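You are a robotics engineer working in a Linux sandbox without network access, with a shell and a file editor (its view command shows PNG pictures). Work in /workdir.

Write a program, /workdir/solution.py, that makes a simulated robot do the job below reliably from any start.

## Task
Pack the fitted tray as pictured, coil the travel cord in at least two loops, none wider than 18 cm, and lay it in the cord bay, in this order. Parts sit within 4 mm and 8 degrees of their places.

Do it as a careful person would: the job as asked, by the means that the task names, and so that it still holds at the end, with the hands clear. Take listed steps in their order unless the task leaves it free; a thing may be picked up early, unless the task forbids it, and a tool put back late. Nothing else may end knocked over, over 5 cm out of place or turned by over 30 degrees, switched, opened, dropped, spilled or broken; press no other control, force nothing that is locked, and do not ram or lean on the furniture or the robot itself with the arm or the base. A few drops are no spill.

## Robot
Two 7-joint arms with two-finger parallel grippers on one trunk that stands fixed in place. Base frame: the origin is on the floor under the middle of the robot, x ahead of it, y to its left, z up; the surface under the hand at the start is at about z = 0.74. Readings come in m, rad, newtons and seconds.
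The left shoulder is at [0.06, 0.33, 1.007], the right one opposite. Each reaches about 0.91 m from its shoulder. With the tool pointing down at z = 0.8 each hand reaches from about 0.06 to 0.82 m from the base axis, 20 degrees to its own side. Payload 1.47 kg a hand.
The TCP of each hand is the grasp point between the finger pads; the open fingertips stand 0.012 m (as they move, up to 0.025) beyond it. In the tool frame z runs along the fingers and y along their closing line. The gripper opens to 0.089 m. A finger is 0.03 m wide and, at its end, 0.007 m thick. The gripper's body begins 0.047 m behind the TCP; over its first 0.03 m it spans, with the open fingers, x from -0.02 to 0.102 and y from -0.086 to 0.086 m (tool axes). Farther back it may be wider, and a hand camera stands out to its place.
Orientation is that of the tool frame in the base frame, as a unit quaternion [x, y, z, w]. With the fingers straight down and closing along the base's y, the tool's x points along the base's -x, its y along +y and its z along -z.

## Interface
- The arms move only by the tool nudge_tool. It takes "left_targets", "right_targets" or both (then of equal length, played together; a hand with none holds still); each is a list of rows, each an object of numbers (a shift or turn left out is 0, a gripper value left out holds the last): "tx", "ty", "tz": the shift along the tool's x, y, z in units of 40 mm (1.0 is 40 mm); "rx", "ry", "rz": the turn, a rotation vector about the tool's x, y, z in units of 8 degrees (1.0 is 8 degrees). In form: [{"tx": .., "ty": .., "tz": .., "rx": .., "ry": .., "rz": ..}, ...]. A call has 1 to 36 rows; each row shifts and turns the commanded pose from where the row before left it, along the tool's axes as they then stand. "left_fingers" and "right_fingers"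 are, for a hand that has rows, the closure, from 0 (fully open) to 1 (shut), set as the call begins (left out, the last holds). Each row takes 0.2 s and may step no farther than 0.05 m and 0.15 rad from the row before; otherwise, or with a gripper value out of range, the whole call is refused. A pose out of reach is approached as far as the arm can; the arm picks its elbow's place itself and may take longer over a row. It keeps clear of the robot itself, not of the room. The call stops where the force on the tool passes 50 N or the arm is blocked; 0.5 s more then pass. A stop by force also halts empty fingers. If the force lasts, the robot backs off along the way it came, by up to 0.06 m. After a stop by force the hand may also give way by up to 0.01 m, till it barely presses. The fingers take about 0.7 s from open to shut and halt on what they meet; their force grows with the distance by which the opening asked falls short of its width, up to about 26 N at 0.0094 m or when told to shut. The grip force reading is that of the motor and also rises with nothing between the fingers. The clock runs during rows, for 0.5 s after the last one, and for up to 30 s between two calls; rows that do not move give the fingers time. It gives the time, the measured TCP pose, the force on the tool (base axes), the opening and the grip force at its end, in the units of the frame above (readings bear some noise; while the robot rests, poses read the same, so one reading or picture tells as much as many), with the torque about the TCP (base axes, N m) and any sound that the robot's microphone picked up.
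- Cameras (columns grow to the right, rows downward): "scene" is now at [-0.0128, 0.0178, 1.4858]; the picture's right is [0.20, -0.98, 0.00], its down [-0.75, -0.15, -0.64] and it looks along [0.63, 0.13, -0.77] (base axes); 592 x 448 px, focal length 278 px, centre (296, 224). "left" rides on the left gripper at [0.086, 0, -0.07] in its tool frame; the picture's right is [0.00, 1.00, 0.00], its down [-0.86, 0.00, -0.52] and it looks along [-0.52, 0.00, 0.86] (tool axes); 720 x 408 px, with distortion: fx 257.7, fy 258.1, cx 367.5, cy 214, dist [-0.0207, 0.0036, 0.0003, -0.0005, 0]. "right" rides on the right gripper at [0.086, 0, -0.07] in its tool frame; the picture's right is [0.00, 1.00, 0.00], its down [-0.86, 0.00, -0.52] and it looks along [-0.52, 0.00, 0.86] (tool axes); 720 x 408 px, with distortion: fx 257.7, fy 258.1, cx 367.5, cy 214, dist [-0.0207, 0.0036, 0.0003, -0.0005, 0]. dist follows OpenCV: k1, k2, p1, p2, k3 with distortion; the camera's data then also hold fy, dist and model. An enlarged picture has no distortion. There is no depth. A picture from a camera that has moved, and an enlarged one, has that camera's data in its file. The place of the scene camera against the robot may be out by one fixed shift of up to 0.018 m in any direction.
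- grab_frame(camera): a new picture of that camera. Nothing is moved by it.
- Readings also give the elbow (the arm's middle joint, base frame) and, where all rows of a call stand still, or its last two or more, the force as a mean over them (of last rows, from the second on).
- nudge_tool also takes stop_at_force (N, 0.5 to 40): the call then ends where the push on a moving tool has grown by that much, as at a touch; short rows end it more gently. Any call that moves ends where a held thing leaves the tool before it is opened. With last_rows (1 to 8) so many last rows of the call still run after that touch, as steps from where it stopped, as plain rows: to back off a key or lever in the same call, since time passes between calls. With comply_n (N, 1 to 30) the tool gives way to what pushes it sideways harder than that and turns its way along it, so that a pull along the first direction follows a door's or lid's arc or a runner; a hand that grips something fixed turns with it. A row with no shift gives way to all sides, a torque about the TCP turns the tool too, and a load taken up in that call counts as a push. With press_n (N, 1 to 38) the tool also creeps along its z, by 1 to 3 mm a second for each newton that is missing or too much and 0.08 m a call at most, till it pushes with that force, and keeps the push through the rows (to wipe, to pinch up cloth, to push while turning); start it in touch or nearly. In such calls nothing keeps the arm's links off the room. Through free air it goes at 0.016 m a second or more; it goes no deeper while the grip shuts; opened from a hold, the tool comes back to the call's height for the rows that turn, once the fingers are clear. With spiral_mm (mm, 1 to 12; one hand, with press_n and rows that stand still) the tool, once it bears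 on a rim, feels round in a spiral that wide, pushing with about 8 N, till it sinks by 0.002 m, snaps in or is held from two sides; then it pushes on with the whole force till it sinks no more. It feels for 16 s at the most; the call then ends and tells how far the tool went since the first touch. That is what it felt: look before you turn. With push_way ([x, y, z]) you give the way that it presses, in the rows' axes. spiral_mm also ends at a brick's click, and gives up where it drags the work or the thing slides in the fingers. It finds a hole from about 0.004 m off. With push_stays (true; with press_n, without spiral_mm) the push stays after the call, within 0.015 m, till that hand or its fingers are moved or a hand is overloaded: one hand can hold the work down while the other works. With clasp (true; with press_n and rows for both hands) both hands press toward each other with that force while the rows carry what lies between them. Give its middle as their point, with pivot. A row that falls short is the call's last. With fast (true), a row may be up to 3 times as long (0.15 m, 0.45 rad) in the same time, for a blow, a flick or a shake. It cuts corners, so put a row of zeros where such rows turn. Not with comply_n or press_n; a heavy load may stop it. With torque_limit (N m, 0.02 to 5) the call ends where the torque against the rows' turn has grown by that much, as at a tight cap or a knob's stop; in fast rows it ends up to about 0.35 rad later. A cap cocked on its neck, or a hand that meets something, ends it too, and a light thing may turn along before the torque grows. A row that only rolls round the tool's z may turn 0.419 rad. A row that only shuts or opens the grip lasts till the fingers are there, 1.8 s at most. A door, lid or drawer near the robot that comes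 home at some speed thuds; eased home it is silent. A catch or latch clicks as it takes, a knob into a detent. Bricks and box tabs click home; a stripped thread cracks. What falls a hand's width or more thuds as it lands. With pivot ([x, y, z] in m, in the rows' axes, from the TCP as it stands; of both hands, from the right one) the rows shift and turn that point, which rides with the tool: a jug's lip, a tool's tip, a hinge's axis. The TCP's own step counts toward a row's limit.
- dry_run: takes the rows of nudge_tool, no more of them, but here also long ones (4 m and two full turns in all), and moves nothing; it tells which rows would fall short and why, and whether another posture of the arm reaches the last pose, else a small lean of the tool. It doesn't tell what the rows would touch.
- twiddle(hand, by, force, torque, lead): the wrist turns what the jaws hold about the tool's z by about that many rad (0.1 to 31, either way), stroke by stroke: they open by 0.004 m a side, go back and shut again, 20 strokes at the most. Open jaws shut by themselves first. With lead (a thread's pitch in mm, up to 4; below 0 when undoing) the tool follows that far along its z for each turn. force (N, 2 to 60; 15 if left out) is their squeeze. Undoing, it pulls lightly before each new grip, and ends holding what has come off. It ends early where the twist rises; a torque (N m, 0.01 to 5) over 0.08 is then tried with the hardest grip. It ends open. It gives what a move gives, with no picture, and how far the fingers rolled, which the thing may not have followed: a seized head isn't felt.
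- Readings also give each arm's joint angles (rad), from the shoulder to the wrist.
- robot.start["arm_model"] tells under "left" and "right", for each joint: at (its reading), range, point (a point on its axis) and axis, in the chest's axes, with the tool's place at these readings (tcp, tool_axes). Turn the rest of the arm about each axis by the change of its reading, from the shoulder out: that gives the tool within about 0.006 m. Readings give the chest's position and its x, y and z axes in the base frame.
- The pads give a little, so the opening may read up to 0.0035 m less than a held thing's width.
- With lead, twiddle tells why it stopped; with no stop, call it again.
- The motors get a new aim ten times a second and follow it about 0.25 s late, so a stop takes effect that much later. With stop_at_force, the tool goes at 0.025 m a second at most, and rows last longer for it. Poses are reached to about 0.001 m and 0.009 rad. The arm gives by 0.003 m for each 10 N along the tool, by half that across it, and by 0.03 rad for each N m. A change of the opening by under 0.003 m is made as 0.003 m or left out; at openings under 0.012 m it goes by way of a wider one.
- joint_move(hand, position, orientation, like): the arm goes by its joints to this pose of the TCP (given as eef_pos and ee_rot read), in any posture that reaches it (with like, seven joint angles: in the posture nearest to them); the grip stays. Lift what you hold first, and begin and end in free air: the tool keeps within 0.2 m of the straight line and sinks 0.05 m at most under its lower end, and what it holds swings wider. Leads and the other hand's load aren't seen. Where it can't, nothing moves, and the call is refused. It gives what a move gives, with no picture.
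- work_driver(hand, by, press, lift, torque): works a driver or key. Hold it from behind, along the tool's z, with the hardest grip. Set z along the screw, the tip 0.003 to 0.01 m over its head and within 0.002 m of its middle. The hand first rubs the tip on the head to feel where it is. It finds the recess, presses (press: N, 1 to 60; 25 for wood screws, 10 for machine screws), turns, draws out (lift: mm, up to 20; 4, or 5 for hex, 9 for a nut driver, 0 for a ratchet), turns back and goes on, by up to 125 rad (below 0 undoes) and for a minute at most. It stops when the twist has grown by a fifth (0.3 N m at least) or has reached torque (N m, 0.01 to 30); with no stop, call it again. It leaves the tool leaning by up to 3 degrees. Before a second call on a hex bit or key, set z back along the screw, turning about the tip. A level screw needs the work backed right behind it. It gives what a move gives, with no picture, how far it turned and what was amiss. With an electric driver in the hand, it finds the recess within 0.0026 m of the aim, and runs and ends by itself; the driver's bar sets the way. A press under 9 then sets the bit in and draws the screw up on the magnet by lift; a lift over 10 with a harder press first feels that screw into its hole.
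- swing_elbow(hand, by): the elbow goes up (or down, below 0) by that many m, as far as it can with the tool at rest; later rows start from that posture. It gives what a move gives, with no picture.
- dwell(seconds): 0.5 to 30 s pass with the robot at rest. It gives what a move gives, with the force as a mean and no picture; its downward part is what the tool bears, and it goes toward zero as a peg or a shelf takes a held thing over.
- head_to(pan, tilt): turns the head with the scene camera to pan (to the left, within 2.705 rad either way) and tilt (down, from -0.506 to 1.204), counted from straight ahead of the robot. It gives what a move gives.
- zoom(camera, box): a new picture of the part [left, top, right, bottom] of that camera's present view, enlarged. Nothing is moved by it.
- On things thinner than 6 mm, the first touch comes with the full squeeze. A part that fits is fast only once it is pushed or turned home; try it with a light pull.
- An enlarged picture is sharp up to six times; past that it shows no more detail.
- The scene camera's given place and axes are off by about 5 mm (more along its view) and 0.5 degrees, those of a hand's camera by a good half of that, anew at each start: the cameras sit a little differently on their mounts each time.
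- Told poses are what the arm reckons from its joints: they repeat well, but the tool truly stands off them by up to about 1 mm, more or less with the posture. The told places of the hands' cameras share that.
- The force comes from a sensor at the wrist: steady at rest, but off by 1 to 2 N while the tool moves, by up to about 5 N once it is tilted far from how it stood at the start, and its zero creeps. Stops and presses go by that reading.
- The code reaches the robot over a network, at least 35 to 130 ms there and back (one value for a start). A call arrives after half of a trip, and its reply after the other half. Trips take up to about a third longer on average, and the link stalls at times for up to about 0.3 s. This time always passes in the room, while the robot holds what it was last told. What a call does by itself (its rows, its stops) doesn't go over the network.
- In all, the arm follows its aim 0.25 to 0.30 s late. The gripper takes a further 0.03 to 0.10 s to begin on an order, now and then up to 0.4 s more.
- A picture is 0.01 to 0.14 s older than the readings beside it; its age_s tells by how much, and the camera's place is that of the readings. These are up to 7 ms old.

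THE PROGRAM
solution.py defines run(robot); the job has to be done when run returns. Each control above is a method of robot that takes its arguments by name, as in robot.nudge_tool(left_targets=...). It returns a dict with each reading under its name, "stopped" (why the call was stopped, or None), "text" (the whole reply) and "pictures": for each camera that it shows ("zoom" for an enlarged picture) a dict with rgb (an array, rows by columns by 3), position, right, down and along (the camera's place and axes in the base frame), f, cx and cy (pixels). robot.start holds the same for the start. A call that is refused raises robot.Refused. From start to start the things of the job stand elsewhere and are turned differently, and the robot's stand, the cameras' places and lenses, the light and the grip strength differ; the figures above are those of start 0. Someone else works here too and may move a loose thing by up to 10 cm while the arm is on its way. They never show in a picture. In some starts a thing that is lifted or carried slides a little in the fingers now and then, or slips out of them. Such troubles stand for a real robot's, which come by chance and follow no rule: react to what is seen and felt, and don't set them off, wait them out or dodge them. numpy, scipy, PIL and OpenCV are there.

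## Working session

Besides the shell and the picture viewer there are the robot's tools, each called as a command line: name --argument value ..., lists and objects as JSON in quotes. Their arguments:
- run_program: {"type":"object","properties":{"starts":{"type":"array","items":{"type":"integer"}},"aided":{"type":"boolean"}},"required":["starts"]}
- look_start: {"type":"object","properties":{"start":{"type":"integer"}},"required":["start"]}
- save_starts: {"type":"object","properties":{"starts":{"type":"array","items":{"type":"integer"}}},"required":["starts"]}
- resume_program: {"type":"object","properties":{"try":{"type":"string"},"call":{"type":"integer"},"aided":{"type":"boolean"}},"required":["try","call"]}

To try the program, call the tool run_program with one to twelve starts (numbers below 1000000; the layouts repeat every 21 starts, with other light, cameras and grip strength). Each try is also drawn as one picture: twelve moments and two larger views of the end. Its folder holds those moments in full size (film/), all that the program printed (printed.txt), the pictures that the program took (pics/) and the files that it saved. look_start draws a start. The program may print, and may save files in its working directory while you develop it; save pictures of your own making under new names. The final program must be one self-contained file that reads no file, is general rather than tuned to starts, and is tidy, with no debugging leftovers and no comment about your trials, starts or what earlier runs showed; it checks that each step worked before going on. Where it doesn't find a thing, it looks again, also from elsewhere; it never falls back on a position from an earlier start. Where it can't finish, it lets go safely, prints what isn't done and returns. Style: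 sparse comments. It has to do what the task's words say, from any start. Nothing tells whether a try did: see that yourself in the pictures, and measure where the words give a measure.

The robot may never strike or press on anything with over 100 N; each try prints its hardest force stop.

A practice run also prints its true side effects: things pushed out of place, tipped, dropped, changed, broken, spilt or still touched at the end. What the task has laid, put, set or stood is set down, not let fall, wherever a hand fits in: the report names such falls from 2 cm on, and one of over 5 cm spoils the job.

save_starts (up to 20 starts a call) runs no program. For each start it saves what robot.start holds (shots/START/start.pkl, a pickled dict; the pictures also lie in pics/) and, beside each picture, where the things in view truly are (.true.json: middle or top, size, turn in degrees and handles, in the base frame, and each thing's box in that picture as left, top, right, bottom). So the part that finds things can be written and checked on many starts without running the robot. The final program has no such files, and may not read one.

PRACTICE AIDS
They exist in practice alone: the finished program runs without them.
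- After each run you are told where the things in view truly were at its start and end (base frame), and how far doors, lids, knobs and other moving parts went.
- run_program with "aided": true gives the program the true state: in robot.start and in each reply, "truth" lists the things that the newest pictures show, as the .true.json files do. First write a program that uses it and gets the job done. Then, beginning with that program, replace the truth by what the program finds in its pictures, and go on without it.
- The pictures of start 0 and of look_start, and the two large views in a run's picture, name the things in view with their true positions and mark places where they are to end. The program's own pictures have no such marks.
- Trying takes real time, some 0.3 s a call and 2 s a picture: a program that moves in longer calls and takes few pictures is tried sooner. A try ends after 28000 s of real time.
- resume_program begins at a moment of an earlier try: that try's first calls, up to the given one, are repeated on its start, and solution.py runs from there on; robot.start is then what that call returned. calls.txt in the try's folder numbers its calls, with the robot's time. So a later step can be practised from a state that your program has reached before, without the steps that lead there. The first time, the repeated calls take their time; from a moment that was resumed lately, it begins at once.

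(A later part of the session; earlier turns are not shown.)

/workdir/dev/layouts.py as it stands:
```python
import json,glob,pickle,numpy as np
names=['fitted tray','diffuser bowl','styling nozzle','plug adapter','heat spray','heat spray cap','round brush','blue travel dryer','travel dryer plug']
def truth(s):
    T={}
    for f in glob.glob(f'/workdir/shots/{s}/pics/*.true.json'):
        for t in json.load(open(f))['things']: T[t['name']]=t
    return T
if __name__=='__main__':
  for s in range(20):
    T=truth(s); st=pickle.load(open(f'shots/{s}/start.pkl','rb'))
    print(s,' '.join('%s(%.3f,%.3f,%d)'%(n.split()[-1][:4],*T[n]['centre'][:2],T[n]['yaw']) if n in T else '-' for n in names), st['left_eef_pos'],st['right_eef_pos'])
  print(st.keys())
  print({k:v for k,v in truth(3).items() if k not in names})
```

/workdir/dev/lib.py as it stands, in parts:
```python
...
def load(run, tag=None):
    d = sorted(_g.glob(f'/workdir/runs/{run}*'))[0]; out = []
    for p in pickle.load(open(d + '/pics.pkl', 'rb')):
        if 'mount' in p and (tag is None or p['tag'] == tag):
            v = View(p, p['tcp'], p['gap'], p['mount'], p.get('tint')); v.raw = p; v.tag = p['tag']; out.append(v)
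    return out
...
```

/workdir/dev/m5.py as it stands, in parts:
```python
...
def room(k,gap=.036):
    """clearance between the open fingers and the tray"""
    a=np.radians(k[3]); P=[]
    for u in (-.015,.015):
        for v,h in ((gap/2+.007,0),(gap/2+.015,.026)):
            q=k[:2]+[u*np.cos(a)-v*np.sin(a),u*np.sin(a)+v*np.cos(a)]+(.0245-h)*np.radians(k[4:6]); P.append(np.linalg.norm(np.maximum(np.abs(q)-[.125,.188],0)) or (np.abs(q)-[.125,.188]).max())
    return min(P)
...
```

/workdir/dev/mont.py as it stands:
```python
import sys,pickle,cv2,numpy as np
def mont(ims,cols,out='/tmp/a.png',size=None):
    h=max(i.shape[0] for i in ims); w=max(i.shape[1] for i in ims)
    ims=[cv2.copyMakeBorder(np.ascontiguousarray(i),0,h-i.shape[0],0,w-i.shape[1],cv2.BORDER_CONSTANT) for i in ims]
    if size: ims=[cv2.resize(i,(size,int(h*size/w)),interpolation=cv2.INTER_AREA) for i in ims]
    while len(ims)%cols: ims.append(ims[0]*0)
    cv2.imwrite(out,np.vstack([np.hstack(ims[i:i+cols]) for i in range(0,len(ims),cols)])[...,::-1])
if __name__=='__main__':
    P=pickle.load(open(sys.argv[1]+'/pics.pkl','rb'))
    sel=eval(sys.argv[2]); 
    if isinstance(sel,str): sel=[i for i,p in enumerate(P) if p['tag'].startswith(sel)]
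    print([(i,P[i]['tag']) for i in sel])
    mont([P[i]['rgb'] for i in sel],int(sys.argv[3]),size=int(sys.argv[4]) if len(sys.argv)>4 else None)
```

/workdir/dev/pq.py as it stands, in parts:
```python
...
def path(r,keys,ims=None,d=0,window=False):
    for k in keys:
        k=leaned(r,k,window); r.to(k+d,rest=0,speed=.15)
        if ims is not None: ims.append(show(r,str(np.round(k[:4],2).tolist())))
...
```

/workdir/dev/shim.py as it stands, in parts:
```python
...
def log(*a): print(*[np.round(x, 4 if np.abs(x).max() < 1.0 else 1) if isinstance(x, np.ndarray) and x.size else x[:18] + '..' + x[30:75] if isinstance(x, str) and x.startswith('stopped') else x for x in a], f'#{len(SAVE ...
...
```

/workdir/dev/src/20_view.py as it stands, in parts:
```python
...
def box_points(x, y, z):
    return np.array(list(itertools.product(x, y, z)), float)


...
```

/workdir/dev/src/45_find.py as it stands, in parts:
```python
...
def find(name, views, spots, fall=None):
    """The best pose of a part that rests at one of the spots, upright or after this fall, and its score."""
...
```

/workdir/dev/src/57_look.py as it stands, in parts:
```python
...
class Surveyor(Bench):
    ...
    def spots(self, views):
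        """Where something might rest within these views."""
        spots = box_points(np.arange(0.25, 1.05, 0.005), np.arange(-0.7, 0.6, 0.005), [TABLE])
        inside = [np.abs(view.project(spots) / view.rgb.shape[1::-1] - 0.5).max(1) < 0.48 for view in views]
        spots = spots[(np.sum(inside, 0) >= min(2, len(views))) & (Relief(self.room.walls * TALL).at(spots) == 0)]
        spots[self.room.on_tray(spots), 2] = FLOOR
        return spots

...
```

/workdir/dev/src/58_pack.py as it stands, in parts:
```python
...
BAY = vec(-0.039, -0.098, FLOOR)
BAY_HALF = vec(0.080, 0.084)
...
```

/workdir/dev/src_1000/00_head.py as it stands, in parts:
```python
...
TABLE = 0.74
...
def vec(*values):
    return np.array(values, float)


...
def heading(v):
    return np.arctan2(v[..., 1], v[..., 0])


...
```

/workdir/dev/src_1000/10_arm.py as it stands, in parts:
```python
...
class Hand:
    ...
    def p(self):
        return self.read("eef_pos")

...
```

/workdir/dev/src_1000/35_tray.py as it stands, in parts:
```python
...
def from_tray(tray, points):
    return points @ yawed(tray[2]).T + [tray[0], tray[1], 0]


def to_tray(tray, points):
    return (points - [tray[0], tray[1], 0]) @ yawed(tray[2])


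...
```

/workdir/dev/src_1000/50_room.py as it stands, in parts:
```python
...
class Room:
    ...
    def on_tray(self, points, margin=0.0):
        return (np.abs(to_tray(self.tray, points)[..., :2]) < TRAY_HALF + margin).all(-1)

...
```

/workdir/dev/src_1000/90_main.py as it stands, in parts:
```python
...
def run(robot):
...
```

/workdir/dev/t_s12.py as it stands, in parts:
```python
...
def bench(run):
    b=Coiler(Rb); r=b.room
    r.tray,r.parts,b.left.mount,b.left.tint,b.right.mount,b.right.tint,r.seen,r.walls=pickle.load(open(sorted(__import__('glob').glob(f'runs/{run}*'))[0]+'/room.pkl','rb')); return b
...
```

```bash
cd /workdir && sed -n 201,430p dev/src/62_coil.py
```

```text
            if np.linalg.norm(cord[-1] - plug[:3, 3]) > 0.08 or headings(cord)[-1] < 150:
                break
            shift = (cord[round(PINCH_AT / CORD_STEP)] - cord[round((CORD_LENGTH - TAIL) / CORD_STEP)]) * [1, 1, 0]
            log("shift", shift)  #D
            self.lead(plug, [self.key(plug[:3, 3] - 0.006 * plug[:3, 0] + shift + 0.035 * UP, self.course(plug))], True)
        raise Trouble("the cord does not stay in a loop")

    def gather(self, p, R):
        """Find the table with the open fingers, and shut them along it toward p till the strands are clamped."""
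        hand, above = self.right, self.right.p
        for wider in (min(hand.gap + 0.018, FULL_GAP), None):
            hand.move(vec(*above[:2], TABLE + tip_depth(hand.gap) - 0.004), R, step=0.001, stop_at_force=3)
            ground = hand.p[2] - tip_depth(hand.gap)
            log("touch", round(ground, 4))  #D
            if wider is None or ground < TABLE + 0.0032:
                break
            hand.move(hand.p + 0.006 * UP)
            hand.fingers(wider)
        for gap in [*np.arange(hand.gap - 0.01, 0.011, -0.01), 0]:
            hand.move(vec(*p[:2], ground + tip_depth(max(gap, 0.005)) + 0.0002), R, right_fingers=1 - gap / FULL_GAP)
        p, working = hand.p, itertools.cycle(WORKING)
        for _ in range(12):
            if hand.fingers(0) < 0.0025:
                raise Trouble("the fingers missed the cord")
            log("pinch", hand.gap, hand.read("gripper_force"))  #D
            if hand.gap < STACKED and hand.read("gripper_force") > 20:
                return
            gap, twist = (hand.gap + 0.0032, 0) if hand.gap < STACKED + 0.0005 else next(working)
            log("work", gap, twist)  #D
            hand.move(p, yawed(twist) @ R, right_fingers=1 - gap / FULL_GAP)
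        hand.fingers(0)

    def pinch(self, cross):
        """Grip both strands at the crossing, with the wrist flipped so that it can turn on afterwards."""
        hand = self.right
        key = self.key(vec(*cross.point[:2], TABLE + tip_depth(0.005)), cross.heading)
        p, R = self.pose(key, True)
        q, _ = hand.chain.inverse(p + 0.16 * UP, R @ yawed(np.pi))
        q[0, 4:6] = 2.9, -q[0, 5]
        hand.jump(p + 0.16 * UP, R, hand.chain.inverse(p + 0.16 * UP, R, q, 100, 0.35)[0][0])
        hand.fingers(0.072)
        hand.move(p + 0.003 * UP, R)
        self.gather(p, R)
        return key

    def swap_wrist(self, p, R, q):
        """Go over to another posture of the wrist in small steps, the TCP on a straight line."""
        hand = self.right
        start, angles = hand.p, hand.read("joint angles")
        for u in np.linspace(0, 1, 11)[1:]:
            step = angles + u * (q - angles)
            for _ in range(10):
                tcp, tool, points, axes = hand.chain.forward(step)
                step[[0, 1, 3]] += np.linalg.solve(np.cross(axes[0], tcp[0] - points[0])[[0, 1, 3]].T, start + u * (p - start) - tcp[0])
            hand.jump(tcp[0], tool[0], step)

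    def watch(self, length):
        """The first stretch of the cord, seen from both hands."""
        hand, middle = self.right, from_tray(self.room.tray, vec(-0.16, -0.06, 0.77))
        in_the_way = [hand.p + piece @ hand.R.T for piece in hand_pieces(hand.gap)]
        return self.line([self.left.look(middle, 0.3), hand.look()], LIFTED, length, [in_the_way, []])[0]

    def lead_round(self, key):
        """Lead the pinched ring round to the cord's first stretch."""
        hand = self.right
        self.stroke([key, key + vec(0, 0, 0.04, 0), RAISED])
        p, R = self.pose(ROUND_AGAIN[0], True)
        self.swap_wrist(p, R, hand.chain.inverse(p, R)[0][0])
        eye, target, facing = WATCH
        centre = vec(*self.room.tray[:2], TABLE)
        self.travel(self.left, *viewpoint(centre + eye, centre + target, np.radians(facing)))
        TAG[0] = "w"  #D
        self.stroke(ROUND_AGAIN)
        return ROUND_AGAIN[-1]

    def regrip(self, key):
        """Set the ring down on the cord's first stretch and grip them together; gives the key reached."""
        hand, course = self.right, ROUND_AGAIN[-1, 3]
        inward = yawed(np.radians(course))[:, 1]
        for z in (0.785, 0.777):
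            cord = self.watch(LEAD + 0.01)
            last, key = key, self.key(vec(*cord[round(LEAD / CORD_STEP), :2], z) - 0.018 * inward, course)
            log("lower", key * [1000, 1000, 1000, 1], ((cord[16::3] - hand.p) @ hand.R * 1000).round().astype(int).tolist())  #D
            if np.abs(key[:2] - [-0.215, -0.085]).max() > 0.06:
                raise Trouble("the cord does not leave the dryer as it should")
            self.stroke([last, key])
        for u in (0.2, 0.4, 0.7, 1):
            p, R = self.pose(key + u * vec(*0.016 * inward, 12), True)
            hand.move(p, R, right_fingers=1 - 0.054 * u / FULL_GAP)
        hand.move(p + 0.007 * R[:, 1], R, right_fingers=1 - 0.068 / FULL_GAP)
        key += vec(*0.016 * inward, 12)
        self.watch(0.02)  #D
        self.gather(p, R)
        key[2] = hand.p[2]
        raised = vec(*(key[:2] + [0.012, -0.008]), 0.80, 200, 15)
        self.stroke([key, raised])
        return raised

    def take_lead(self, key):
        """Regrip till the cord's first stretch is seen to rise with the fingers."""
        hand = self.right
        for _ in range(3):
            key = self.regrip(key)
            lead = (self.watch(LEAD) - hand.p) @ hand.R
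            log("lead", lead[np.abs(lead[:, 0] - 0.03).argmin()] * 1000, np.abs(lead[:, 0] - 0.03).argmin(), hand.gap)  #D
            if lead[np.abs(lead[:, 0] - 0.03).argmin(), 2] < 0.038:
                return key
        raise Trouble("the fingers do not get the cord's first stretch")

    def open_and_rise(self, gaps):
        hand = self.right
        for gap in gaps:
            hand.fingers(gap)
        hand.move(hand.p + 0.03 * UP, step=0.004)
        hand.move(hand.p + 0.09 * UP)

    def strays(self):
        """Whether a strand hangs on the outer side of the fingers."""
        hand = self.right
        view = hand.look()
        ground = view.on_plane(np.argwhere(cord_evidence(view, COILED, []) > 0.75)[:, ::-1].astype(float), RIM) - hand.p
        outer = (ground @ hand.R[:, 1] < -0.03) & (np.linalg.norm(ground[:, :2], axis=1) < 0.16)
        log("strays", outer.sum())  #D
        return outer.sum() > 120

    def stow(self, key):
        """Carry the coil into the bay, and let go only if no loop has been left outside."""
        self.park(self.left)
        keys = [key, *OVER_WALL]
        for _ in range(3):
            self.stroke(keys)
            if not self.strays():
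                self.stroke([OVER_WALL[-1], *INTO_BAY])
                self.right.look()  #D
                self.open_and_rise((0.012, 0.018, 0.026))
                return
            keys = [OVER_WALL[-1], *SWEEP, OVER_WALL[-1]]
        self.stroke([*OVER_WALL[::-1], key])
        raise Trouble("a loop will not follow into the bay")

    def inspect_coil(self):
        """The line of the coiled cord, with the views that show it."""
        self.right.fingers(0)
        for shift in (0, vec(0.012, 0.02, 0)):
            views = self.tour(self.right, self.room.tray + shift, OVER_BAY, 0.4)
            self.refit_tray(views)
            cord, support = self.line(views, COILED)
            turns = np.ptp(headings(cord)[[0, -1]]) / 360
            log("coiled?", support.mean().round(2), support.min().round(2), "turns", turns.round(2), np.array(loop_widths(cord)), "z", cord[:, 2].mean().round(3), cord[20:, 2].max().round(3), to_tray(self.room.tray, cord[-1]), "out", self.overhang(cord).max().round(4), self.overhang(cord).argmax()); np.save(f"trace_{TAG[0]}.npy", cord)  #D
            if support.mean() > 0.72 and support.min() > 0.2 and turns > 2:
                return cord, views
        raise Trouble("the cord is not seen to lie in two loops")

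    def overhang(self, cord):
        """How far each point of the cord stands out of the bay, which is open toward the dryer's handle."""
        at = to_tray(self.room.tray, cord)[:, :2]
        out = np.abs(at - BAY[:2]) - BAY_HALF
        out[(at[:, 0] < -0.06) & (at[:, 1] > BAY[1]), 1] = 0
        return out.max(1)

    def riding(self, cord, views):
        """What lies on the bay's walls, as a point, its heading and the opening that takes it; or None."""
        out = self.overhang(cord)
        out[(cord[:, 2] < RIM + 0.001) & (out < 0.009)] = 0
        if out.max() > 0.0025:
            return cord[out.argmax()], headings(cord)[out.argmax()], 0.026
        rim = from_tray(self.room.tray, BAY_RIM)
        under = gaussian_filter1d(covered(views, rim).astype(float), 3)
        if under.max() > 0.4:
            course = headings(rim)[under.argmax()]
            return rim[under.argmax()] + 0.009 * yawed(np.radians(course))[:, 1], course, 0.05
        return None

    def tuck(self, point, course, gap):
        """Take a strand or the plug off the bay's wall, inward and down."""
        hand, straight = self.right, self.straight_course(point)
        key = self.key(vec(*point[:2], RIM), straight + wrap(course - straight, 180))
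        p, R = self.pose(key, False)
        key[2] += RIM + 0.001 - (p + hand_points(0.01)[0] @ R.T)[:, 2].min()
        p, R = self.pose(key, False)
        self.go(hand, p + HOVER * UP, R)
        hand.fingers(gap)
        hand.move(p + 0.015 * UP, R)
        hand.move(p, R, stop_at_force=4)
        width, inset = hand.fingers(0), gap / 2 + 0.003
        log("tuck", key, gap, (hand.p - p) * 1000, hand.gap)  #D
        key[:2] = BAY[:2] + np.clip(key[:2] - BAY[:2], inset - BAY_HALF, BAY_HALF - inset)
        hand.follow([(hand.p + 0.004 * UP, R), self.pose(key + vec(0, 0, 0.004, 0), False)], step=0.006)
        hand.move(hand.p - (RIM - FLOOR - 0.004) * UP, step=0.002, stop_at_force=3)
        self.open_and_rise([max(width + 0.006, 0.013)])

    def tidy_coil(self):
        """Check the coil, and tuck in what stands out."""
        for tucks in range(5):
            TAG[0] = f"z{tucks}"  #D
            cord, views = self.inspect_coil()
            rider = self.riding(cord, views)
            if rider is None or tucks == 4:
                break
            self.tuck(*rider)
        if rider is not None:
            raise Trouble("a strand still lies on the bay's wall")
        if max(loop_widths(cord), default=1) > 0.18:
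            raise Trouble("a loop is too wide")

    def drop_cord(self):
        """Set down what the right hand may still hold, and bring its wrist back to the usual posture."""
        hand = self.right
        if 0.0025 < hand.gap < 0.036 and hand.read("gripper_force") > 3:
            hand.move(vec(*hand.p[:2], PLUG_GRIP), step=0.005, stop_at_force=3)
            self.open_and_rise((hand.gap + 0.008, hand.gap + 0.02))
        if abs(hand.read("joint angles")[4]) > 1.5:
            p, R = self.pose(ROUND_AGAIN[0], True)
            hand.move(vec(*hand.p[:2], p[2]))
            self.swap_wrist(p, R, hand.chain.inverse(p, R)[0][0])

    def coil(self):
        for _ in range(5):
            try:
                self.stow(self.take_lead(self.lead_round(self.pinch(self.make_loop()))))
                return
            except Trouble as trouble:
                print(trouble)
                log("TROUBLE", trouble, NCALL[0])  #D
                self.drop_cord()
        raise Trouble("the cord could not be coiled")
```

```bash
cd /workdir && ls runs 2>/dev/null | tail -30; ls -d */ ; for d in $(ls -d tries/05[156]* 2>/dev/null); do echo $d; done | head
```

```text
051_start22
051_start23
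051_start24
052_start22
053_start22
054_start22
055_start25
055_start26
055_start27
055_start28
055_start29
055_start30
055_start31
055_start32
055_start33
055_start34
055_start35
055_start36
056_start37
056_start38
056_start39
056_start40
056_start42
056_start43
056_start44
056_start45
056_start46
056_start47
056_start48
056_start49
__pycache__/
dev/
pics/
runs/
shots/
start0/
```

```bash
cd /workdir && cat dev/lib.py dev/t_sag.py dev/ed.py dev/t_s12.py | head -120
```

```text
import glob as _g, os as _o
for _f in sorted(_g.glob('/workdir/dev/src/*.py')): exec(compile(open(_f).read(), _f, 'exec'))
import pickle, time, sys
from mont import mont
np.set_printoptions(precision=4, suppress=True, linewidth=200)
def load(run, tag=None):
    d = sorted(_g.glob(f'/workdir/runs/{run}*'))[0]; out = []
    for p in pickle.load(open(d + '/pics.pkl', 'rb')):
        if 'mount' in p and (tag is None or p['tag'] == tag):
            v = View(p, p['tcp'], p['gap'], p['mount'], p.get('tint')); v.raw = p; v.tag = p['tag']; out.append(v)
    return out
def dots(v, X, col=(255, 0, 0), im=None, r=1.2):
    im = np.ascontiguousarray(v.raw['rgb']).copy() if im is None else im
    for u in v.project(np.reshape(X, (-1, 3))):
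        if np.abs(u).max() < 5e3: cv2.circle(im, tuple(np.round(u * 16).astype(int)), int(r * 16), col, -1, cv2.LINE_AA, 4)
    return im
def fakestart():
    return pickle.load(open('/workdir/shots/0/start.pkl', 'rb'))
def log(*a): pass
import os; os.environ['OMP_NUM_THREADS']='1'
import sys,re; sys.path.insert(0,'/workdir/dev')
from t_s12 import *
import glob, multiprocessing as mp
cv2.setNumThreads(1)
RUNS=[x.split('/')[-1] for p in ('051','055','056') for x in sorted(glob.glob(f'runs/{p}*'))]
def one(run):
    L=open(f'runs/{run}/log.txt').read().split('\n'); P=pickle.load(open(f'runs/{run}/pics.pkl','rb')); out=[]; name=None
    def V(i): p=P[i]; return View(p,p['tcp'],p['gap'],p['mount'],p['tint'])
    for l in L:
        if l.startswith('gripped'): name=l.split()[1]; f=l.split()[-2]
        if l.startswith('second') and name in SAGS:
            n=int(l.split('#')[-1]); a,b=V(n-2),V(n-1); sp=vec(.004,.001,.004,0,.1,0); ta,tb=frame(a.tcp,a.tool),frame(b.tcp,b.tool)
            z=vec(*turn([.24,.14,0])[2]) if name=='dryer' else UP
            G=sorted([g[0] for g in grips(name)],key=lambda G:np.linalg.norm((ta@np.linalg.inv(G))[2,:3]-z))[:2]
            T,s1=best_fit(name,[ta@np.linalg.inv(g) for g in G],[a],sp,(5,3,2,1.5,1.5),about=ta); first=np.linalg.solve(ta,T)
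            fits=[best_fit(name,[tb@h],[b],sp,(5,3,2,1.5,1.5),about=tb) for h in sagged(name,first,8)]
            T,s2=max(fits,key=lambda f:f[1]); sec=np.linalg.solve(tb,T); pad=SAGS[name].pad
            out.append(f"{run[-2:]} {name} {f}N s1 {s1:.2f} s2 {s2:.2f} (flat {fits[0][1]:.2f}) ang {np.degrees(rotvec(sec[:3,:3]@first[:3,:3].T)[1]):.0f} pad {((moved(sec,pad)-moved(first,pad))*1000).round()}")
    return out
if __name__=='__main__':
    with mp.Pool(2) as p: R=sum(p.map(one,RUNS,1),[])
    for n in SAGS:
        r=[x for x in R if n in x]; print(len(r)); print('\n'.join(x for x in r if abs(float(x.split('ang ')[1].split()[0]))>2))
class Ed:
    def __init__(s,f): s.f='/workdir/dev/src/'+f; s.s=open(s.f).read()
    def rep(s,a,b):
        assert s.s.count(a)==1,(s.s.count(a),a); s.s=s.s.replace(a,b); return s
    def between(s,a,b,new):
        i=s.s.index(a); j=s.s.index(b,i) if b else len(s.s); s.s=s.s[:i]+new+s.s[j:]; return s
    def save(s): open(s.f,'w').write(s.s)
from lib import *
class Rb: start=fakestart()
def bench(run):
    b=Coiler(Rb); r=b.room
    r.tray,r.parts,b.left.mount,b.left.tint,b.right.mount,b.right.tint,r.seen,r.walls=pickle.load(open(sorted(__import__('glob').glob(f'runs/{run}*'))[0]+'/room.pkl','rb')); return b
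if __name__=='__main__':
    b=bench('051_start12'); V=load('051_start12'); vs=V[8:12]
    for v in V: v.place(b.right.mount); v.tint=b.right.tint
    sp=b.spots(vs); d=np.linalg.norm(sp[:,:2]-[.4576,-.3988],axis=1); print(len(sp),d.min())
    for vs in (V[8:12],V[43:47],V[87:91]):
        T,s=find('adapter',vs,sp[d<.03]); print(T[:3,3],s,likeness('adapter',T,vs))
        print([g[:2,3].round(3).tolist() for g in guesses('adapter',vs,sp,[frame(0,yawed(y)) for y in np.arange(0,np.pi,np.pi/8)],12)])
    ims=[dots(v,np.concatenate(placed('adapter',T))[::7]) for v in V[8:12]]
    cv2.imwrite('/tmp/a.png',np.vstack([np.hstack(ims[:2]),np.hstack(ims[2:])])[...,::-1])
```

```bash
cd /workdir && for d in runs/051_* runs/055_* runs/056_*; do echo "$(basename $d): $(grep -E '^(trace|plug at)' $d/log.txt | head -2 | cut -c1-110 | tr '\n' '|')"; done
```

```text
051_start12: trace 0.54 0.22 end [-0.2516  0.1764  0.7414] 14.0 plug [-0.3113  0.1346  0.749 ] 85.0 0.03 #144|
051_start13: trace 0.64 0.43 end [-0.2016 -0.3344  0.9365] -33.0 plug [-0.1511 -0.3417  0.749 ] 174.0 0.08 #82|
051_start14: 
051_start15: trace 0.61 0.39 end [-0.1831 -0.3125  0.7429] -34.0 plug [-0.1218 -0.35    0.749 ] -31.0 0.26 #82|trace 0.62 0.5 end [-0.3143 -0.1957  0.7461] 240.0 plug [-0.334  -0.2296  0.749 ] -122.0 0.58 [0.6289] [0.0519|
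051_start16: trace 0.69 0.53 end [-0.1548 -0.3308  0.7408] -34.0 plug [-0.1197 -0.3508  0.749 ] -30.0 0.41 #87|trace 0.69 0.54 end [-0.3126 -0.196   0.7472] 239.0 plug [-0.332  -0.2296  0.749 ] -120.0 0.66 [0.6269] [0.055|
051_start17: trace 0.61 0.4 end [-0.2099 -0.3285  0.9372] -28.0 plug [-0.1739 -0.3255  0.749 ] -43.0 0.05 #87|
051_start18: trace 0.61 0.34 end [-0.3302  0.1164  0.8957] 126.0 plug [-0.3418  0.082   0.749 ] -127.0 0.03 [0.4672] [0.014|
051_start19: trace 0.59 0.31 end [-0.186  -0.3255  0.7426] -27.0 plug [-0.1351 -0.3482  0.749 ] -24.0 0.28 #102|trace 0.63 0.52 end [-0.3098 -0.1967  0.7482] 236.0 plug [-0.33   -0.2314  0.749 ] -121.0 0.6 [0.6328] [0.0539|
051_start21: trace 0.63 0.42 end [-0.2069 -0.3281  0.9494] -34.0 plug [-0.167  -0.3256  0.749 ] -42.0 0.04 #92|
051_start22: trace 0.67 0.4 end [-0.1694 -0.3154  0.7407] -33.0 plug [-0.1152 -0.3476  0.749 ] -30.0 0.43 #82|trace 0.69 0.55 end [-0.3131 -0.1972  0.7471] 241.0 plug [-0.332  -0.2318  0.749 ] -119.0 0.73 [0.6289] [0.055|
051_start23: trace 0.64 0.32 end [-0.2608  0.0934  0.8947] 141.0 plug [-0.3184  0.0964  0.749 ] -100.0 0.05 #82|
051_start24: trace 0.53 0.25 end [-0.1713 -0.3314  0.7425] -23.0 plug [-0.1409 -0.3462  0.749 ] -25.0 0.32 #92|trace 0.56 0.4 end [-0.3115 -0.1949  0.7471] 235.0 plug [-0.3326 -0.2308  0.749 ] -122.0 0.72 [0.6328] [0.0499|
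055_start25: plug at [-0.1372 -0.3501  0.749 ] -26.0 0.36 #87|trace 0.68 0.54 end [-0.169  -0.3351  0.745 ] -29.0 -26.0 #87|
055_start26: plug at [-0.1334 -0.3464  0.749 ] -22.0 0.46 #94|trace 0.68 0.54 end [-0.1623 -0.3348  0.7472] -24.0 -22.0 #94|
055_start27: plug at [-0.1204 -0.3522  0.749 ] -32.0 0.43 #95|trace 0.65 0.51 end [-0.1512 -0.3336  0.7429] -29.0 -32.0 #95|
055_start28: plug at [-0.1194 -0.3495  0.749 ] -32.0 0.42 #89|trace 0.66 0.52 end [-0.1542 -0.3303  0.7406] -33.0 -32.0 #89|
055_start29: plug at [-0.1229 -0.3494  0.749 ] -31.0 0.45 #99|trace 0.59 0.46 end [-0.1523 -0.3313  0.7404] -28.0 -31.0 #99|
055_start30: plug at [-0.1226 -0.3514  0.749 ] -31.0 0.41 #84|trace 0.66 0.51 end [-0.1532 -0.3325  0.7406] -28.0 -31.0 #84|
055_start31: plug at [-0.1186 -0.3491  0.749 ] -30.0 0.37 #82|trace 0.68 0.52 end [-0.1526 -0.3287  0.7416] -29.0 -30.0 #82|
055_start32: plug at [0.0196 0.025  0.754 ] 123.0 0.31 #105|trace 0.65 0.52 end [-0.1729 -0.3307  0.7428] -24.0 123.0 #105|
055_start33: plug at [-0.1211 -0.3491  0.749 ] -29.0 0.35 #92|trace 0.69 0.53 end [-0.16   -0.3275  0.7406] -32.0 -29.0 #92|
055_start34: plug at [-0.1191 -0.346   0.749 ] -32.0 0.35 #82|trace 0.67 0.52 end [-0.1544 -0.3241  0.7428] -29.0 -32.0 #82|
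055_start35: plug at [-0.1216 -0.3509  0.749 ] -31.0 0.36 #92|trace 0.67 0.5 end [-0.1612 -0.3272  0.7429] -29.0 -31.0 #92|
055_start36: plug at [-0.12   -0.3509  0.749 ] -29.0 0.39 #87|trace 0.7 0.48 end [-0.154  -0.3326  0.7461] -34.0 -29.0 #87|
056_start37: 
056_start38: plug at [-0.1228 -0.3498  0.749 ] -32.0 0.37 #87|trace 0.7 0.5 end [-0.1604 -0.3273  0.7429] -33.0 -32.0 #87|
056_start39: plug at [-0.1209 -0.3514  0.749 ] -32.0 0.47 #94|trace 0.67 0.48 end [-0.1539 -0.3323  0.7417] -33.0 -32.0 #94|
056_start40: 
056_start42: 
056_start43: 
056_start44: plug at [-0.4511 -0.4541  0.749 ] -85.0 0.35 #83|trace 0.52 0.38 end [-0.4384 -0.4774  0.7417] -90.0 -85.0 #83|
056_start45: 
056_start46: 
056_start47: plug at [-0.138  -0.3491  0.749 ] -25.0 0.41 #94|trace 0.54 0.42 end [-0.1709 -0.3341  0.7417] -23.0 -25.0 #94|
056_start48: 
056_start49: plug at [-0.1197 -0.3509  0.749 ] -32.0 0.42 #109|trace 0.68 0.44 end [-0.1521 -0.3304  0.7417] -29.0 -32.0 #109|
```

```bash
cd /workdir && cat dev/t_f2.py | head -50; cat dev/t_p.py
```

```text
import os; os.environ['OMP_NUM_THREADS']='1'
import sys; sys.path.insert(0,'/workdir/dev')
from t_s12 import *
import glob, multiprocessing as mp
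from layouts import truth as TR
cv2.setNumThreads(1)
TN={'diffuser':'diffuser bowl','nozzle':'styling nozzle','adapter':'plug adapter','spray':'heat spray','cap':'heat spray cap','brush':'round brush'}
RUNS=[x.split('/')[-1] for p in ('048','051','055','056') for x in sorted(glob.glob(f'runs/{p}*'))]
def setup(run):
    P=pickle.load(open(f'runs/{run}/pics.pkl','rb')); r=pickle.load(open(f'runs/{run}/room.pkl','rb')); b=Coiler(Rb); s=int(run.split('start')[1]); T=TR(s%21)
    b.room.tray=vec(*T['fitted tray']['centre'][:2],0) if 'fitted tray' in T else r[0]; b.room.walls=r[7]
    n=next(i for i,p in enumerate(P) if p['tint'] is not None)
    vs=[View(p,p['tcp'],p['gap'],r[4],r[5]) for p in P[n-4:n]]
    for v,p in zip(vs,P[n-4:n]): v.raw=p
    return b,vs,{k:frame(vec(*T[t]['centre'][:2],TABLE),yawed(np.radians(T[t]['yaw']))) for k,t in TN.items() if t in T}
def outside(name,T,views):
    rates=[]
    for v in views:
        pcs=placed(name,T); m=v.cover(pcs).astype(np.uint8); k=v.scale(T[:3,3])/1000
        band=(cv2.dilate(m,disc(max(2,5*k)))>0)&~(cv2.dilate(m,disc(max(1,1.5*k)))>0)
        c=coat(v,' '.join(set(' '.join(COATS[name]).split())))[band]
        if np.isfinite(c).sum()>30: rates.append(np.nanmean(c))
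    return np.mean(rates) if rates else 0.
def one(run):
    b,vs,P=setup(run); sp=b.spots(vs); out=[]
    for name in P:
        period=PERIODS.get(name,.1); yaws=np.arange(0,period,np.pi/16 if name in('brush','spray') else np.pi/8); spread=vec(.01,.01,0,0,0,.3*(period>1))
        G=guesses(name,vs,sp,[frame(0,yawed(y)) for y in yaws],12)
        near=np.linalg.norm((sp-P[name][:3,3])[:,:2],axis=1)
        T,s=find(name,vs,sp[near<.03]); true=(s/max(likeness(name,T,vs),1e-6),likeness(name,T,vs),outside(name,T,vs),np.linalg.norm((T-P[name])[:2,3]))
        rank=next((i for i,g in enumerate(G) if np.linalg.norm((g-P[name])[:2,3])<.02),-1); false=[]
        for g in G:
            if np.linalg.norm((g-P[name])[:2,3])>.05:
                T,sh=fit_shape(name,g,vs,spread,(7,5,3,2)); T,sh=fit_shape(name,T,vs,spread,(4,2.5,1.5,1.5)); false.append((sh,likeness(name,T,vs),outside(name,T,vs),*T[:2,3]))
        out.append((run,name,rank,true,false))
    return out
if __name__=='__main__':
    with mp.Pool(2) as p: R=sum(p.map(one,RUNS,1),[])
    pickle.dump(R,open('/tmp/f2.pkl','wb'))
import sys; sys.path.insert(0,'/workdir/dev')
from lib import *
ims=[]
for item in sys.argv[1].split():
    run,idx=item.split(':'); vs=load(run)
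    for i in eval('['+idx+']'):
        im=np.ascontiguousarray(vs[i].raw['rgb']).copy(); cv2.putText(im,f'{run[-2:]} {i}',(5,25),0,.8,(255,0,0),2); ims.append(im)
mont(ims,int(sys.argv[2]),size=int(sys.argv[3]))
```

```bash
cd /workdir && cat > dev/t_pl.py <<'EOF'
import os; os.environ['OMP_NUM_THREADS']='1'
import sys; sys.path.insert(0,'/workdir/dev')
from t_s12 import *
import glob, multiprocessing as mp
cv2.setNumThreads(1)
RUNS=[x.split('/')[-1] for p in ('051','055','056') for x in sorted(glob.glob(f'runs/{p}*'))]
def one(run):
    b=bench(run); vs=load(run,'a0')[:4] or load(run,'a')[:4]
    if len(vs)<4: return ''
    sp=b.spots(vs); at=to_tray(b.room.tray,sp)[:,:2]; sp=sp[~b.room.on_tray(sp)|(np.abs(at-BAY[:2])<BAY_HALF).all(1)]
    t=time.time(); T,s=find('plug',vs,sp); t=time.time()-t
    far=sp[np.linalg.norm(sp-T[:3,3],axis=1)>.08]; U,s2=find('plug',vs,far)
    e=box_points(np.arange(.13,.25,.004),np.arange(-.6,0,.004),[TABLE]); W,s3=find('plug',vs,e)
    return f"{run} {to_tray(b.room.tray,T[:3,3])[:2].round(3)} {np.degrees(heading(T[:3,0])):.0f} s {s:.2f} ({t:.1f}s) | false {to_tray(b.room.tray,U[:3,3])[:2].round(2)} {s2:.2f} | edge {s3:.2f}"
if __name__=='__main__':
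    with mp.Pool(2) as p: print('\n'.join(x for x in p.map(one,RUNS,1) if x))
EOF
time python3 dev/t_pl.py
```

```text
051_start12 [-0.122 -0.35 ] -30 s 0.39 (1.4s) | false [0.24 0.18] 0.10 | edge 0.15
051_start13 [-0.122 -0.351] -30 s 0.34 (1.4s) | false [0.24 0.18] 0.11 | edge 0.18
051_start15 [-0.122 -0.35 ] -31 s 0.26 (1.4s) | false [0.22 0.17] 0.05 | edge 0.21
051_start16 [-0.12  -0.351] -30 s 0.40 (1.4s) | false [-0.21 -0.31] 0.05 | edge 0.18
051_start17 [-0.122 -0.351] -30 s 0.33 (1.4s) | false [-0.32  0.13] 0.03 | edge 0.14
051_start18 [-0.122 -0.351] -31 s 0.34 (1.4s) | false [0.24 0.16] 0.06 | edge 0.17
051_start19 [-0.135 -0.348] -24 s 0.27 (1.5s) | false [-0.43  0.  ] 0.08 | edge 0.07
051_start21 [-0.122 -0.346] -29 s 0.24 (1.3s) | false [0.27 0.19] 0.06 | edge 0.20
051_start22 [-0.115 -0.348] -30 s 0.42 (1.4s) | false [0.23 0.13] 0.07 | edge 0.16
051_start23 [-0.123 -0.353] -31 s 0.36 (1.5s) | false [-0.21 -0.31] 0.05 | edge 0.17
051_start24 [-0.141 -0.346] -25 s 0.31 (1.4s) | false [-0.43 -0.18] 0.07 | edge 0.08
055_start25 [-0.137 -0.35 ] -26 s 0.36 (1.4s) | false [-0.43  0.  ] 0.09 | edge 0.10
055_start26 [-0.127 -0.354] 83 s 0.11 (1.4s) | false [-0.43 -0.19] 0.08 | edge 0.07
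055_start27 [-0.121 -0.35 ] -31 s 0.30 (1.3s) | false [0.24 0.16] 0.04 | edge 0.24
055_start28 [-0.12  -0.351] -31 s 0.29 (1.3s) | false [0.23 0.14] 0.04 | edge 0.18
055_start29 [-0.123 -0.35 ] -31 s 0.27 (1.3s) | false [0.21 0.18] 0.06 | edge 0.17
055_start30 [-0.122 -0.351] -30 s 0.32 (1.3s) | false [0.24 0.15] 0.04 | edge 0.14
055_start31 [-0.119 -0.349] -30 s 0.36 (1.3s) | false [0.14 0.2 ] 0.06 | edge 0.15
055_start32 [-0.139 -0.341] -22 s 0.28 (1.4s) | false [-0.43  0.  ] 0.10 | edge 0.06
055_start33 [-0.121 -0.349] -29 s 0.35 (1.3s) | false [0.24 0.18] 0.04 | edge 0.13
055_start34 [-0.119 -0.346] -32 s 0.35 (1.3s) | false [0.23 0.18] 0.05 | edge 0.14
055_start35 [-0.122 -0.351] -31 s 0.35 (1.3s) | false [-0.31 -0.26] 0.04 | edge 0.19
055_start36 [-0.115 -0.346] -29 s 0.38 (1.3s) | false [0.23 0.17] 0.08 | edge 0.18
056_start38 [-0.127 -0.349] -32 s 0.37 (1.3s) | false [0.2  0.15] 0.07 | edge 0.17
056_start39 [-0.118 -0.355] 72 s 0.11 (1.3s) | false [-0.18 -0.31] 0.05 | edge 0.19
056_start44 [-0.118 -0.349] -31 s 0.22 (1.3s) | false [0.22 0.17] 0.06 | edge 0.18
056_start47 [-0.137 -0.351] -24 s 0.22 (1.3s) | false [-0.43  0.01] 0.07 | edge 0.06
056_start49 [-0.133 -0.341] -32 s 0.31 (1.3s) | false [-0.25 -0.28] 0.05 | edge 0.16
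real	0m48.530s
user	1m31.945s
sys	0m2.350s
```

```bash
cd /workdir && cat > dev/t_pl2.py <<'EOF'
import os; os.environ['OMP_NUM_THREADS']='1'
import sys,re; sys.path.insert(0,'/workdir/dev')
from t_s12 import *
import glob, multiprocessing as mp
cv2.setNumThreads(1)
RUNS=[x.split('/')[-1] for p in ('055','056') for x in sorted(glob.glob(f'runs/{p}*'))]
def one(run):
    b=bench(run); V=load(run); out=[]
    for l in open(f'runs/{run}/log.txt'):
        if l.startswith('plug at'):
            n=int(l.split('#')[-1]); v=[float(x) for x in re.findall(r'-?\d+\.\d*',l)]; p=from_tray(b.room.tray,vec(*v[:3]))
            k=2 if V[n-1].f>300 else 4
            sp=p*[1,1,0]+box_points(*[np.arange(-.06,.06,.004)]*2,[TABLE]); T,s=find('plug',V[n-k:n],sp)
            out.append(f"{V[n-1].tag}{'R' if k==2 else ''} {v[4]}>{s:.2f}"+(f' d{np.linalg.norm((T[:3,3]-p)[:2])*1000:.0f}' if np.linalg.norm((T[:3,3]-p)[:2])>.008 else ''))
    return run[-2:]+' '+' | '.join(out[:7]) if out else ''
if __name__=='__main__':
    with mp.Pool(2) as p: print('\n'.join(x for x in p.map(one,RUNS,1) if x))
EOF
time python3 dev/t_pl2.py
```

```text
25 a0 0.36>0.36 | bR 0.54>0.39 | c0 0.7>0.68 | a0 0.41>0.27 | a1R 0.6>0.58 | a2 0.62>0.61 | a3R 0.39>0.23 d31
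26 a0R 0.46>0.45 | bR 0.5>0.49 | c0 0.66>0.64 | a0R 0.43>0.33 d22 | a0R 0.33>0.32 d14 | a0R 0.31>0.31 | a0R 0.31>0.30
27 a0R 0.43>0.41 | bR 0.45>0.44 | c0 0.69>0.68
28 a0R 0.42>0.40 | bR 0.52>0.51 | c0 0.53>0.51 | a0R 0.68>0.45 | a0R 0.65>0.43 | a0R 0.35>0.43 d40 | a0R 0.61>0.32 d17
29 a0R 0.45>0.44 | bR 0.49>0.48 | c0 0.65>0.63 | c1 0.62>0.62 | c2 0.64>0.62 | a0R 0.66>0.57 | a0R 0.49>0.31
30 a0R 0.41>0.41 | bR 0.49>0.48 | c0 0.63>0.61 | a0R 0.48>0.34 d45 | a0R 0.41>0.30 | a0R 0.42>0.37 d29 | a0R 0.49>0.25
31 a0 0.37>0.36 | bR 0.52>0.51 | c0 0.66>0.64 | a0R 0.42>0.30 d60 | a0R 0.51>0.42 | a0R 0.46>0.28 | a0R 0.31>0.19 d19
32 a0R 0.31>0.18 d54 | a0R 0.43>0.42 | bR 0.5>0.48 | c0 0.64>0.62
33 a0 0.35>0.35 | bR 0.5>0.32 | c0 0.66>0.65 | a0R 0.52>0.37 | a0 0.36>0.26 | a0 0.38>0.25 | a0 0.37>0.26
34 a0 0.35>0.35 | bR 0.44>0.42 | c0 0.66>0.63 | a0R 0.48>0.38 d9 | a0R 0.49>0.34 d38 | a0R 0.32>0.31 d27
35 a0 0.36>0.35 | bR 0.52>0.50 | c0 0.71>0.69 | c1 0.7>0.69 | c2 0.7>0.68 | a0R 0.4>0.30 d20 | a0R 0.44>0.30
36 a0 0.39>0.38 | bR 0.55>0.53 | c0 0.65>0.63
38 a0 0.37>0.37 | bR 0.5>0.49 | c0 0.73>0.71 | c1 0.67>0.66
39 a0R 0.47>0.45 | bR 0.53>0.52 | c0 0.64>0.62 | a0 0.63>0.61 | a1R 0.58>0.56 | bR 0.6>0.58 | c0 0.56>0.53
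44 a0R 0.35>0.25 | a0 0.38>0.25 d31 | a0 0.36>0.22 d25 | a0R 0.37>0.26 | a0 0.41>0.19 d19
47 a0R 0.41>0.40 | bR 0.45>0.45 | c0 0.52>0.52
49 a0R 0.42>0.40 d16 | bR 0.44>0.43 d15 | c0 0.69>0.67 d18 | c1 0.69>0.66 d18
real	0m50.534s
user	1m33.936s
sys	0m2.558s
```

```bash
cd /workdir && for s in 38 39 47 49; do echo == $s; sed -n '/PACKED/,$p' runs/056_start$s/log.txt | grep -E '^(trace|coiled|tuck|strays|lead |TROUBLE|shift)' | cut -c1-190; done
```

```text
== 38
trace 0.7 0.5 end [-0.1604 -0.3273  0.7429] -33.0 -32.0 #87
trace 0.7 0.52 end [-0.3186 -0.1821  0.746 ] 235.0 234.0 [0.6089] [0.0539] [ 0.3477 -0.04    0.7439] [-123.2] [86.7] #95
shift [ 0.0089 -0.0198 -0.    ] #95
trace 0.69 0.52 end [-0.3057 -0.1949  0.7494] 240.0 236.0 [0.6289] [0.0439] [ 0.351  -0.0567  0.7455] [-112.9] [86.7] #100
lead [25.9  3.6 15.3] 16 0.0045 #108
strays 0 #109
coiled? 0.86 0.53 turns 2.23 [0.1551 0.1667] z 0.755 0.782 [-0.0678 -0.1638  0.7504] out 0.0071 82 #114
tuck [ 0.  -0.1  0.8 88.7] 0.026 [-0.4626  0.6905  0.6856] 0.004 #114
coiled? 0.87 0.56 turns 2.26 [0.1619 0.1627] z 0.752 0.763 [-0.0641 -0.1732  0.7522] out 0.0003 35 #118
== 39
trace 0.67 0.48 end [-0.1539 -0.3323  0.7417] -33.0 -32.0 #94
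trace 0.67 0.54 end [-0.3145 -0.1877  0.746 ] 235.0 236.0 [0.6169] [0.0539] [ 0.3511 -0.0952  0.7425] [-123.2] [86.7] #102
TROUBLE joint_move was refused: it found no way there; nothing moved 385 #102
trace 0.66 0.54 end [-0.3101 -0.1813  0.746 ] 235.0 236.0 [0.6229] [0.0459] [ 0.351  -0.0951  0.7422] [-120.7] [81.5] #106
trace 0.66 0.45 end [-0.2111 -0.4747  0.7428] -13.0 42.0 #113
trace 0.65 0.52 end [-0.3136 -0.1958  0.7472] 245.0 243.0 [0.6448] [0.0559] [ 0.3536 -0.1052  0.7417] [-123.2] [97.] #121
shift [0.003 0.015 0.   ] #121
trace 0.65 0.53 end [-0.3083 -0.1814  0.7472] 245.0 242.0 [0.6328] [0.0439] [ 0.3476 -0.0939  0.7417] [-120.7] [91.9] #126
lead [29.3  4.5 15.3] 16 0.0043 #134
strays 0 #135
coiled? 0.86 0.5 turns 2.25 [0.1651 0.1643] z 0.757 0.785 [-0.0716 -0.1563  0.7462] out 0.0095 81 #140
tuck [ 0.1 -0.1  0.8 86.2] 0.026 [-0.1671 -0.1661  0.5856] 0.004 #140
coiled? 0.89 0.64 turns 2.23 [0.1598 0.1664] z 0.752 0.756 [-0.0764 -0.1582  0.7522] out 0.0009 36 #144
== 47
trace 0.54 0.42 end [-0.1709 -0.3341  0.7417] -23.0 -25.0 #94
trace 0.53 0.4 end [-0.3094 -0.1933  0.7451] 235.0 240.0 [0.6348] [0.0499] [ 0.406  -0.1056  0.744 ] [-115.1] [91.9] #102
lead [31.4  5.6 19.6] 16 0.0043 #110
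strays 0 #111
coiled? 0.82 0.48 turns 2.31 [0.1607 0.1462] z 0.751 0.761 [-0.0405 -0.1703  0.7478] out 0.0001 78 #116
== 49
trace 0.68 0.44 end [-0.1521 -0.3304  0.7417] -29.0 -32.0 #109
trace 0.68 0.55 end [-0.317  -0.1832  0.7461] 234.0 234.0 [0.6089] [0.0539] [ 0.3478 -0.0386  0.7431] [-121.1] [81.5] #117
shift [ 0.0077 -0.0185 -0.    ] #117
trace 0.67 0.55 end [-0.3076 -0.1873  0.7449] 234.0 236.0 [0.6169] [0.0439] [ 0.3477 -0.0466  0.7449] [-118.5] [76.4] #122
lead [33.   4.  17.7] 15 0.0048 #130
strays 0 #131
coiled? 0.84 0.53 turns 2.22 [0.1651 0.1613] z 0.761 0.774 [-0.0645 -0.1591  0.7568] out 0.0241 80 #136
tuck [ 0.1 -0.1  0.8 91.1] 0.026 [ 0.2 -0.   5.9] 0.0048 #136
coiled? 0.84 0.5 turns 2.26 [0.1495 0.1628] z 0.759 0.777 [-0.0683 -0.1627  0.7564] out 0.0022 40 #140
tuck [ 0.  -0.1  0.8 90. ] 0.05 [0.1971 0.4389 0.4856] 0.0044 #140
coiled? 0.87 0.52 turns 2.22 [0.1684 0.1638] z 0.765 0.781 [-0.0789 -0.1504  0.7487] out 0.0097 26 #144
tuck [-0.0198 -0.1917  0.7946 -0.3468] 0.026 [-0.6  2.6 -0. ] 0.007 #144
coiled? 0.86 0.46 turns 2.21 [0.1771 0.1636] z 0.764 0.778 [-0.0798 -0.1417  0.7493] out 0.0128 82 #148
tuck [ 0.1 -0.1  0.8 85.7] 0.026 [-0.7  0.7  3.9] 0.0078 #148
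coiled? 0.85 0.58 turns 2.22 [0.1742 0.1632] z 0.766 0.782 [-0.0844 -0.144   0.7484] out 0.014 69 #152
```

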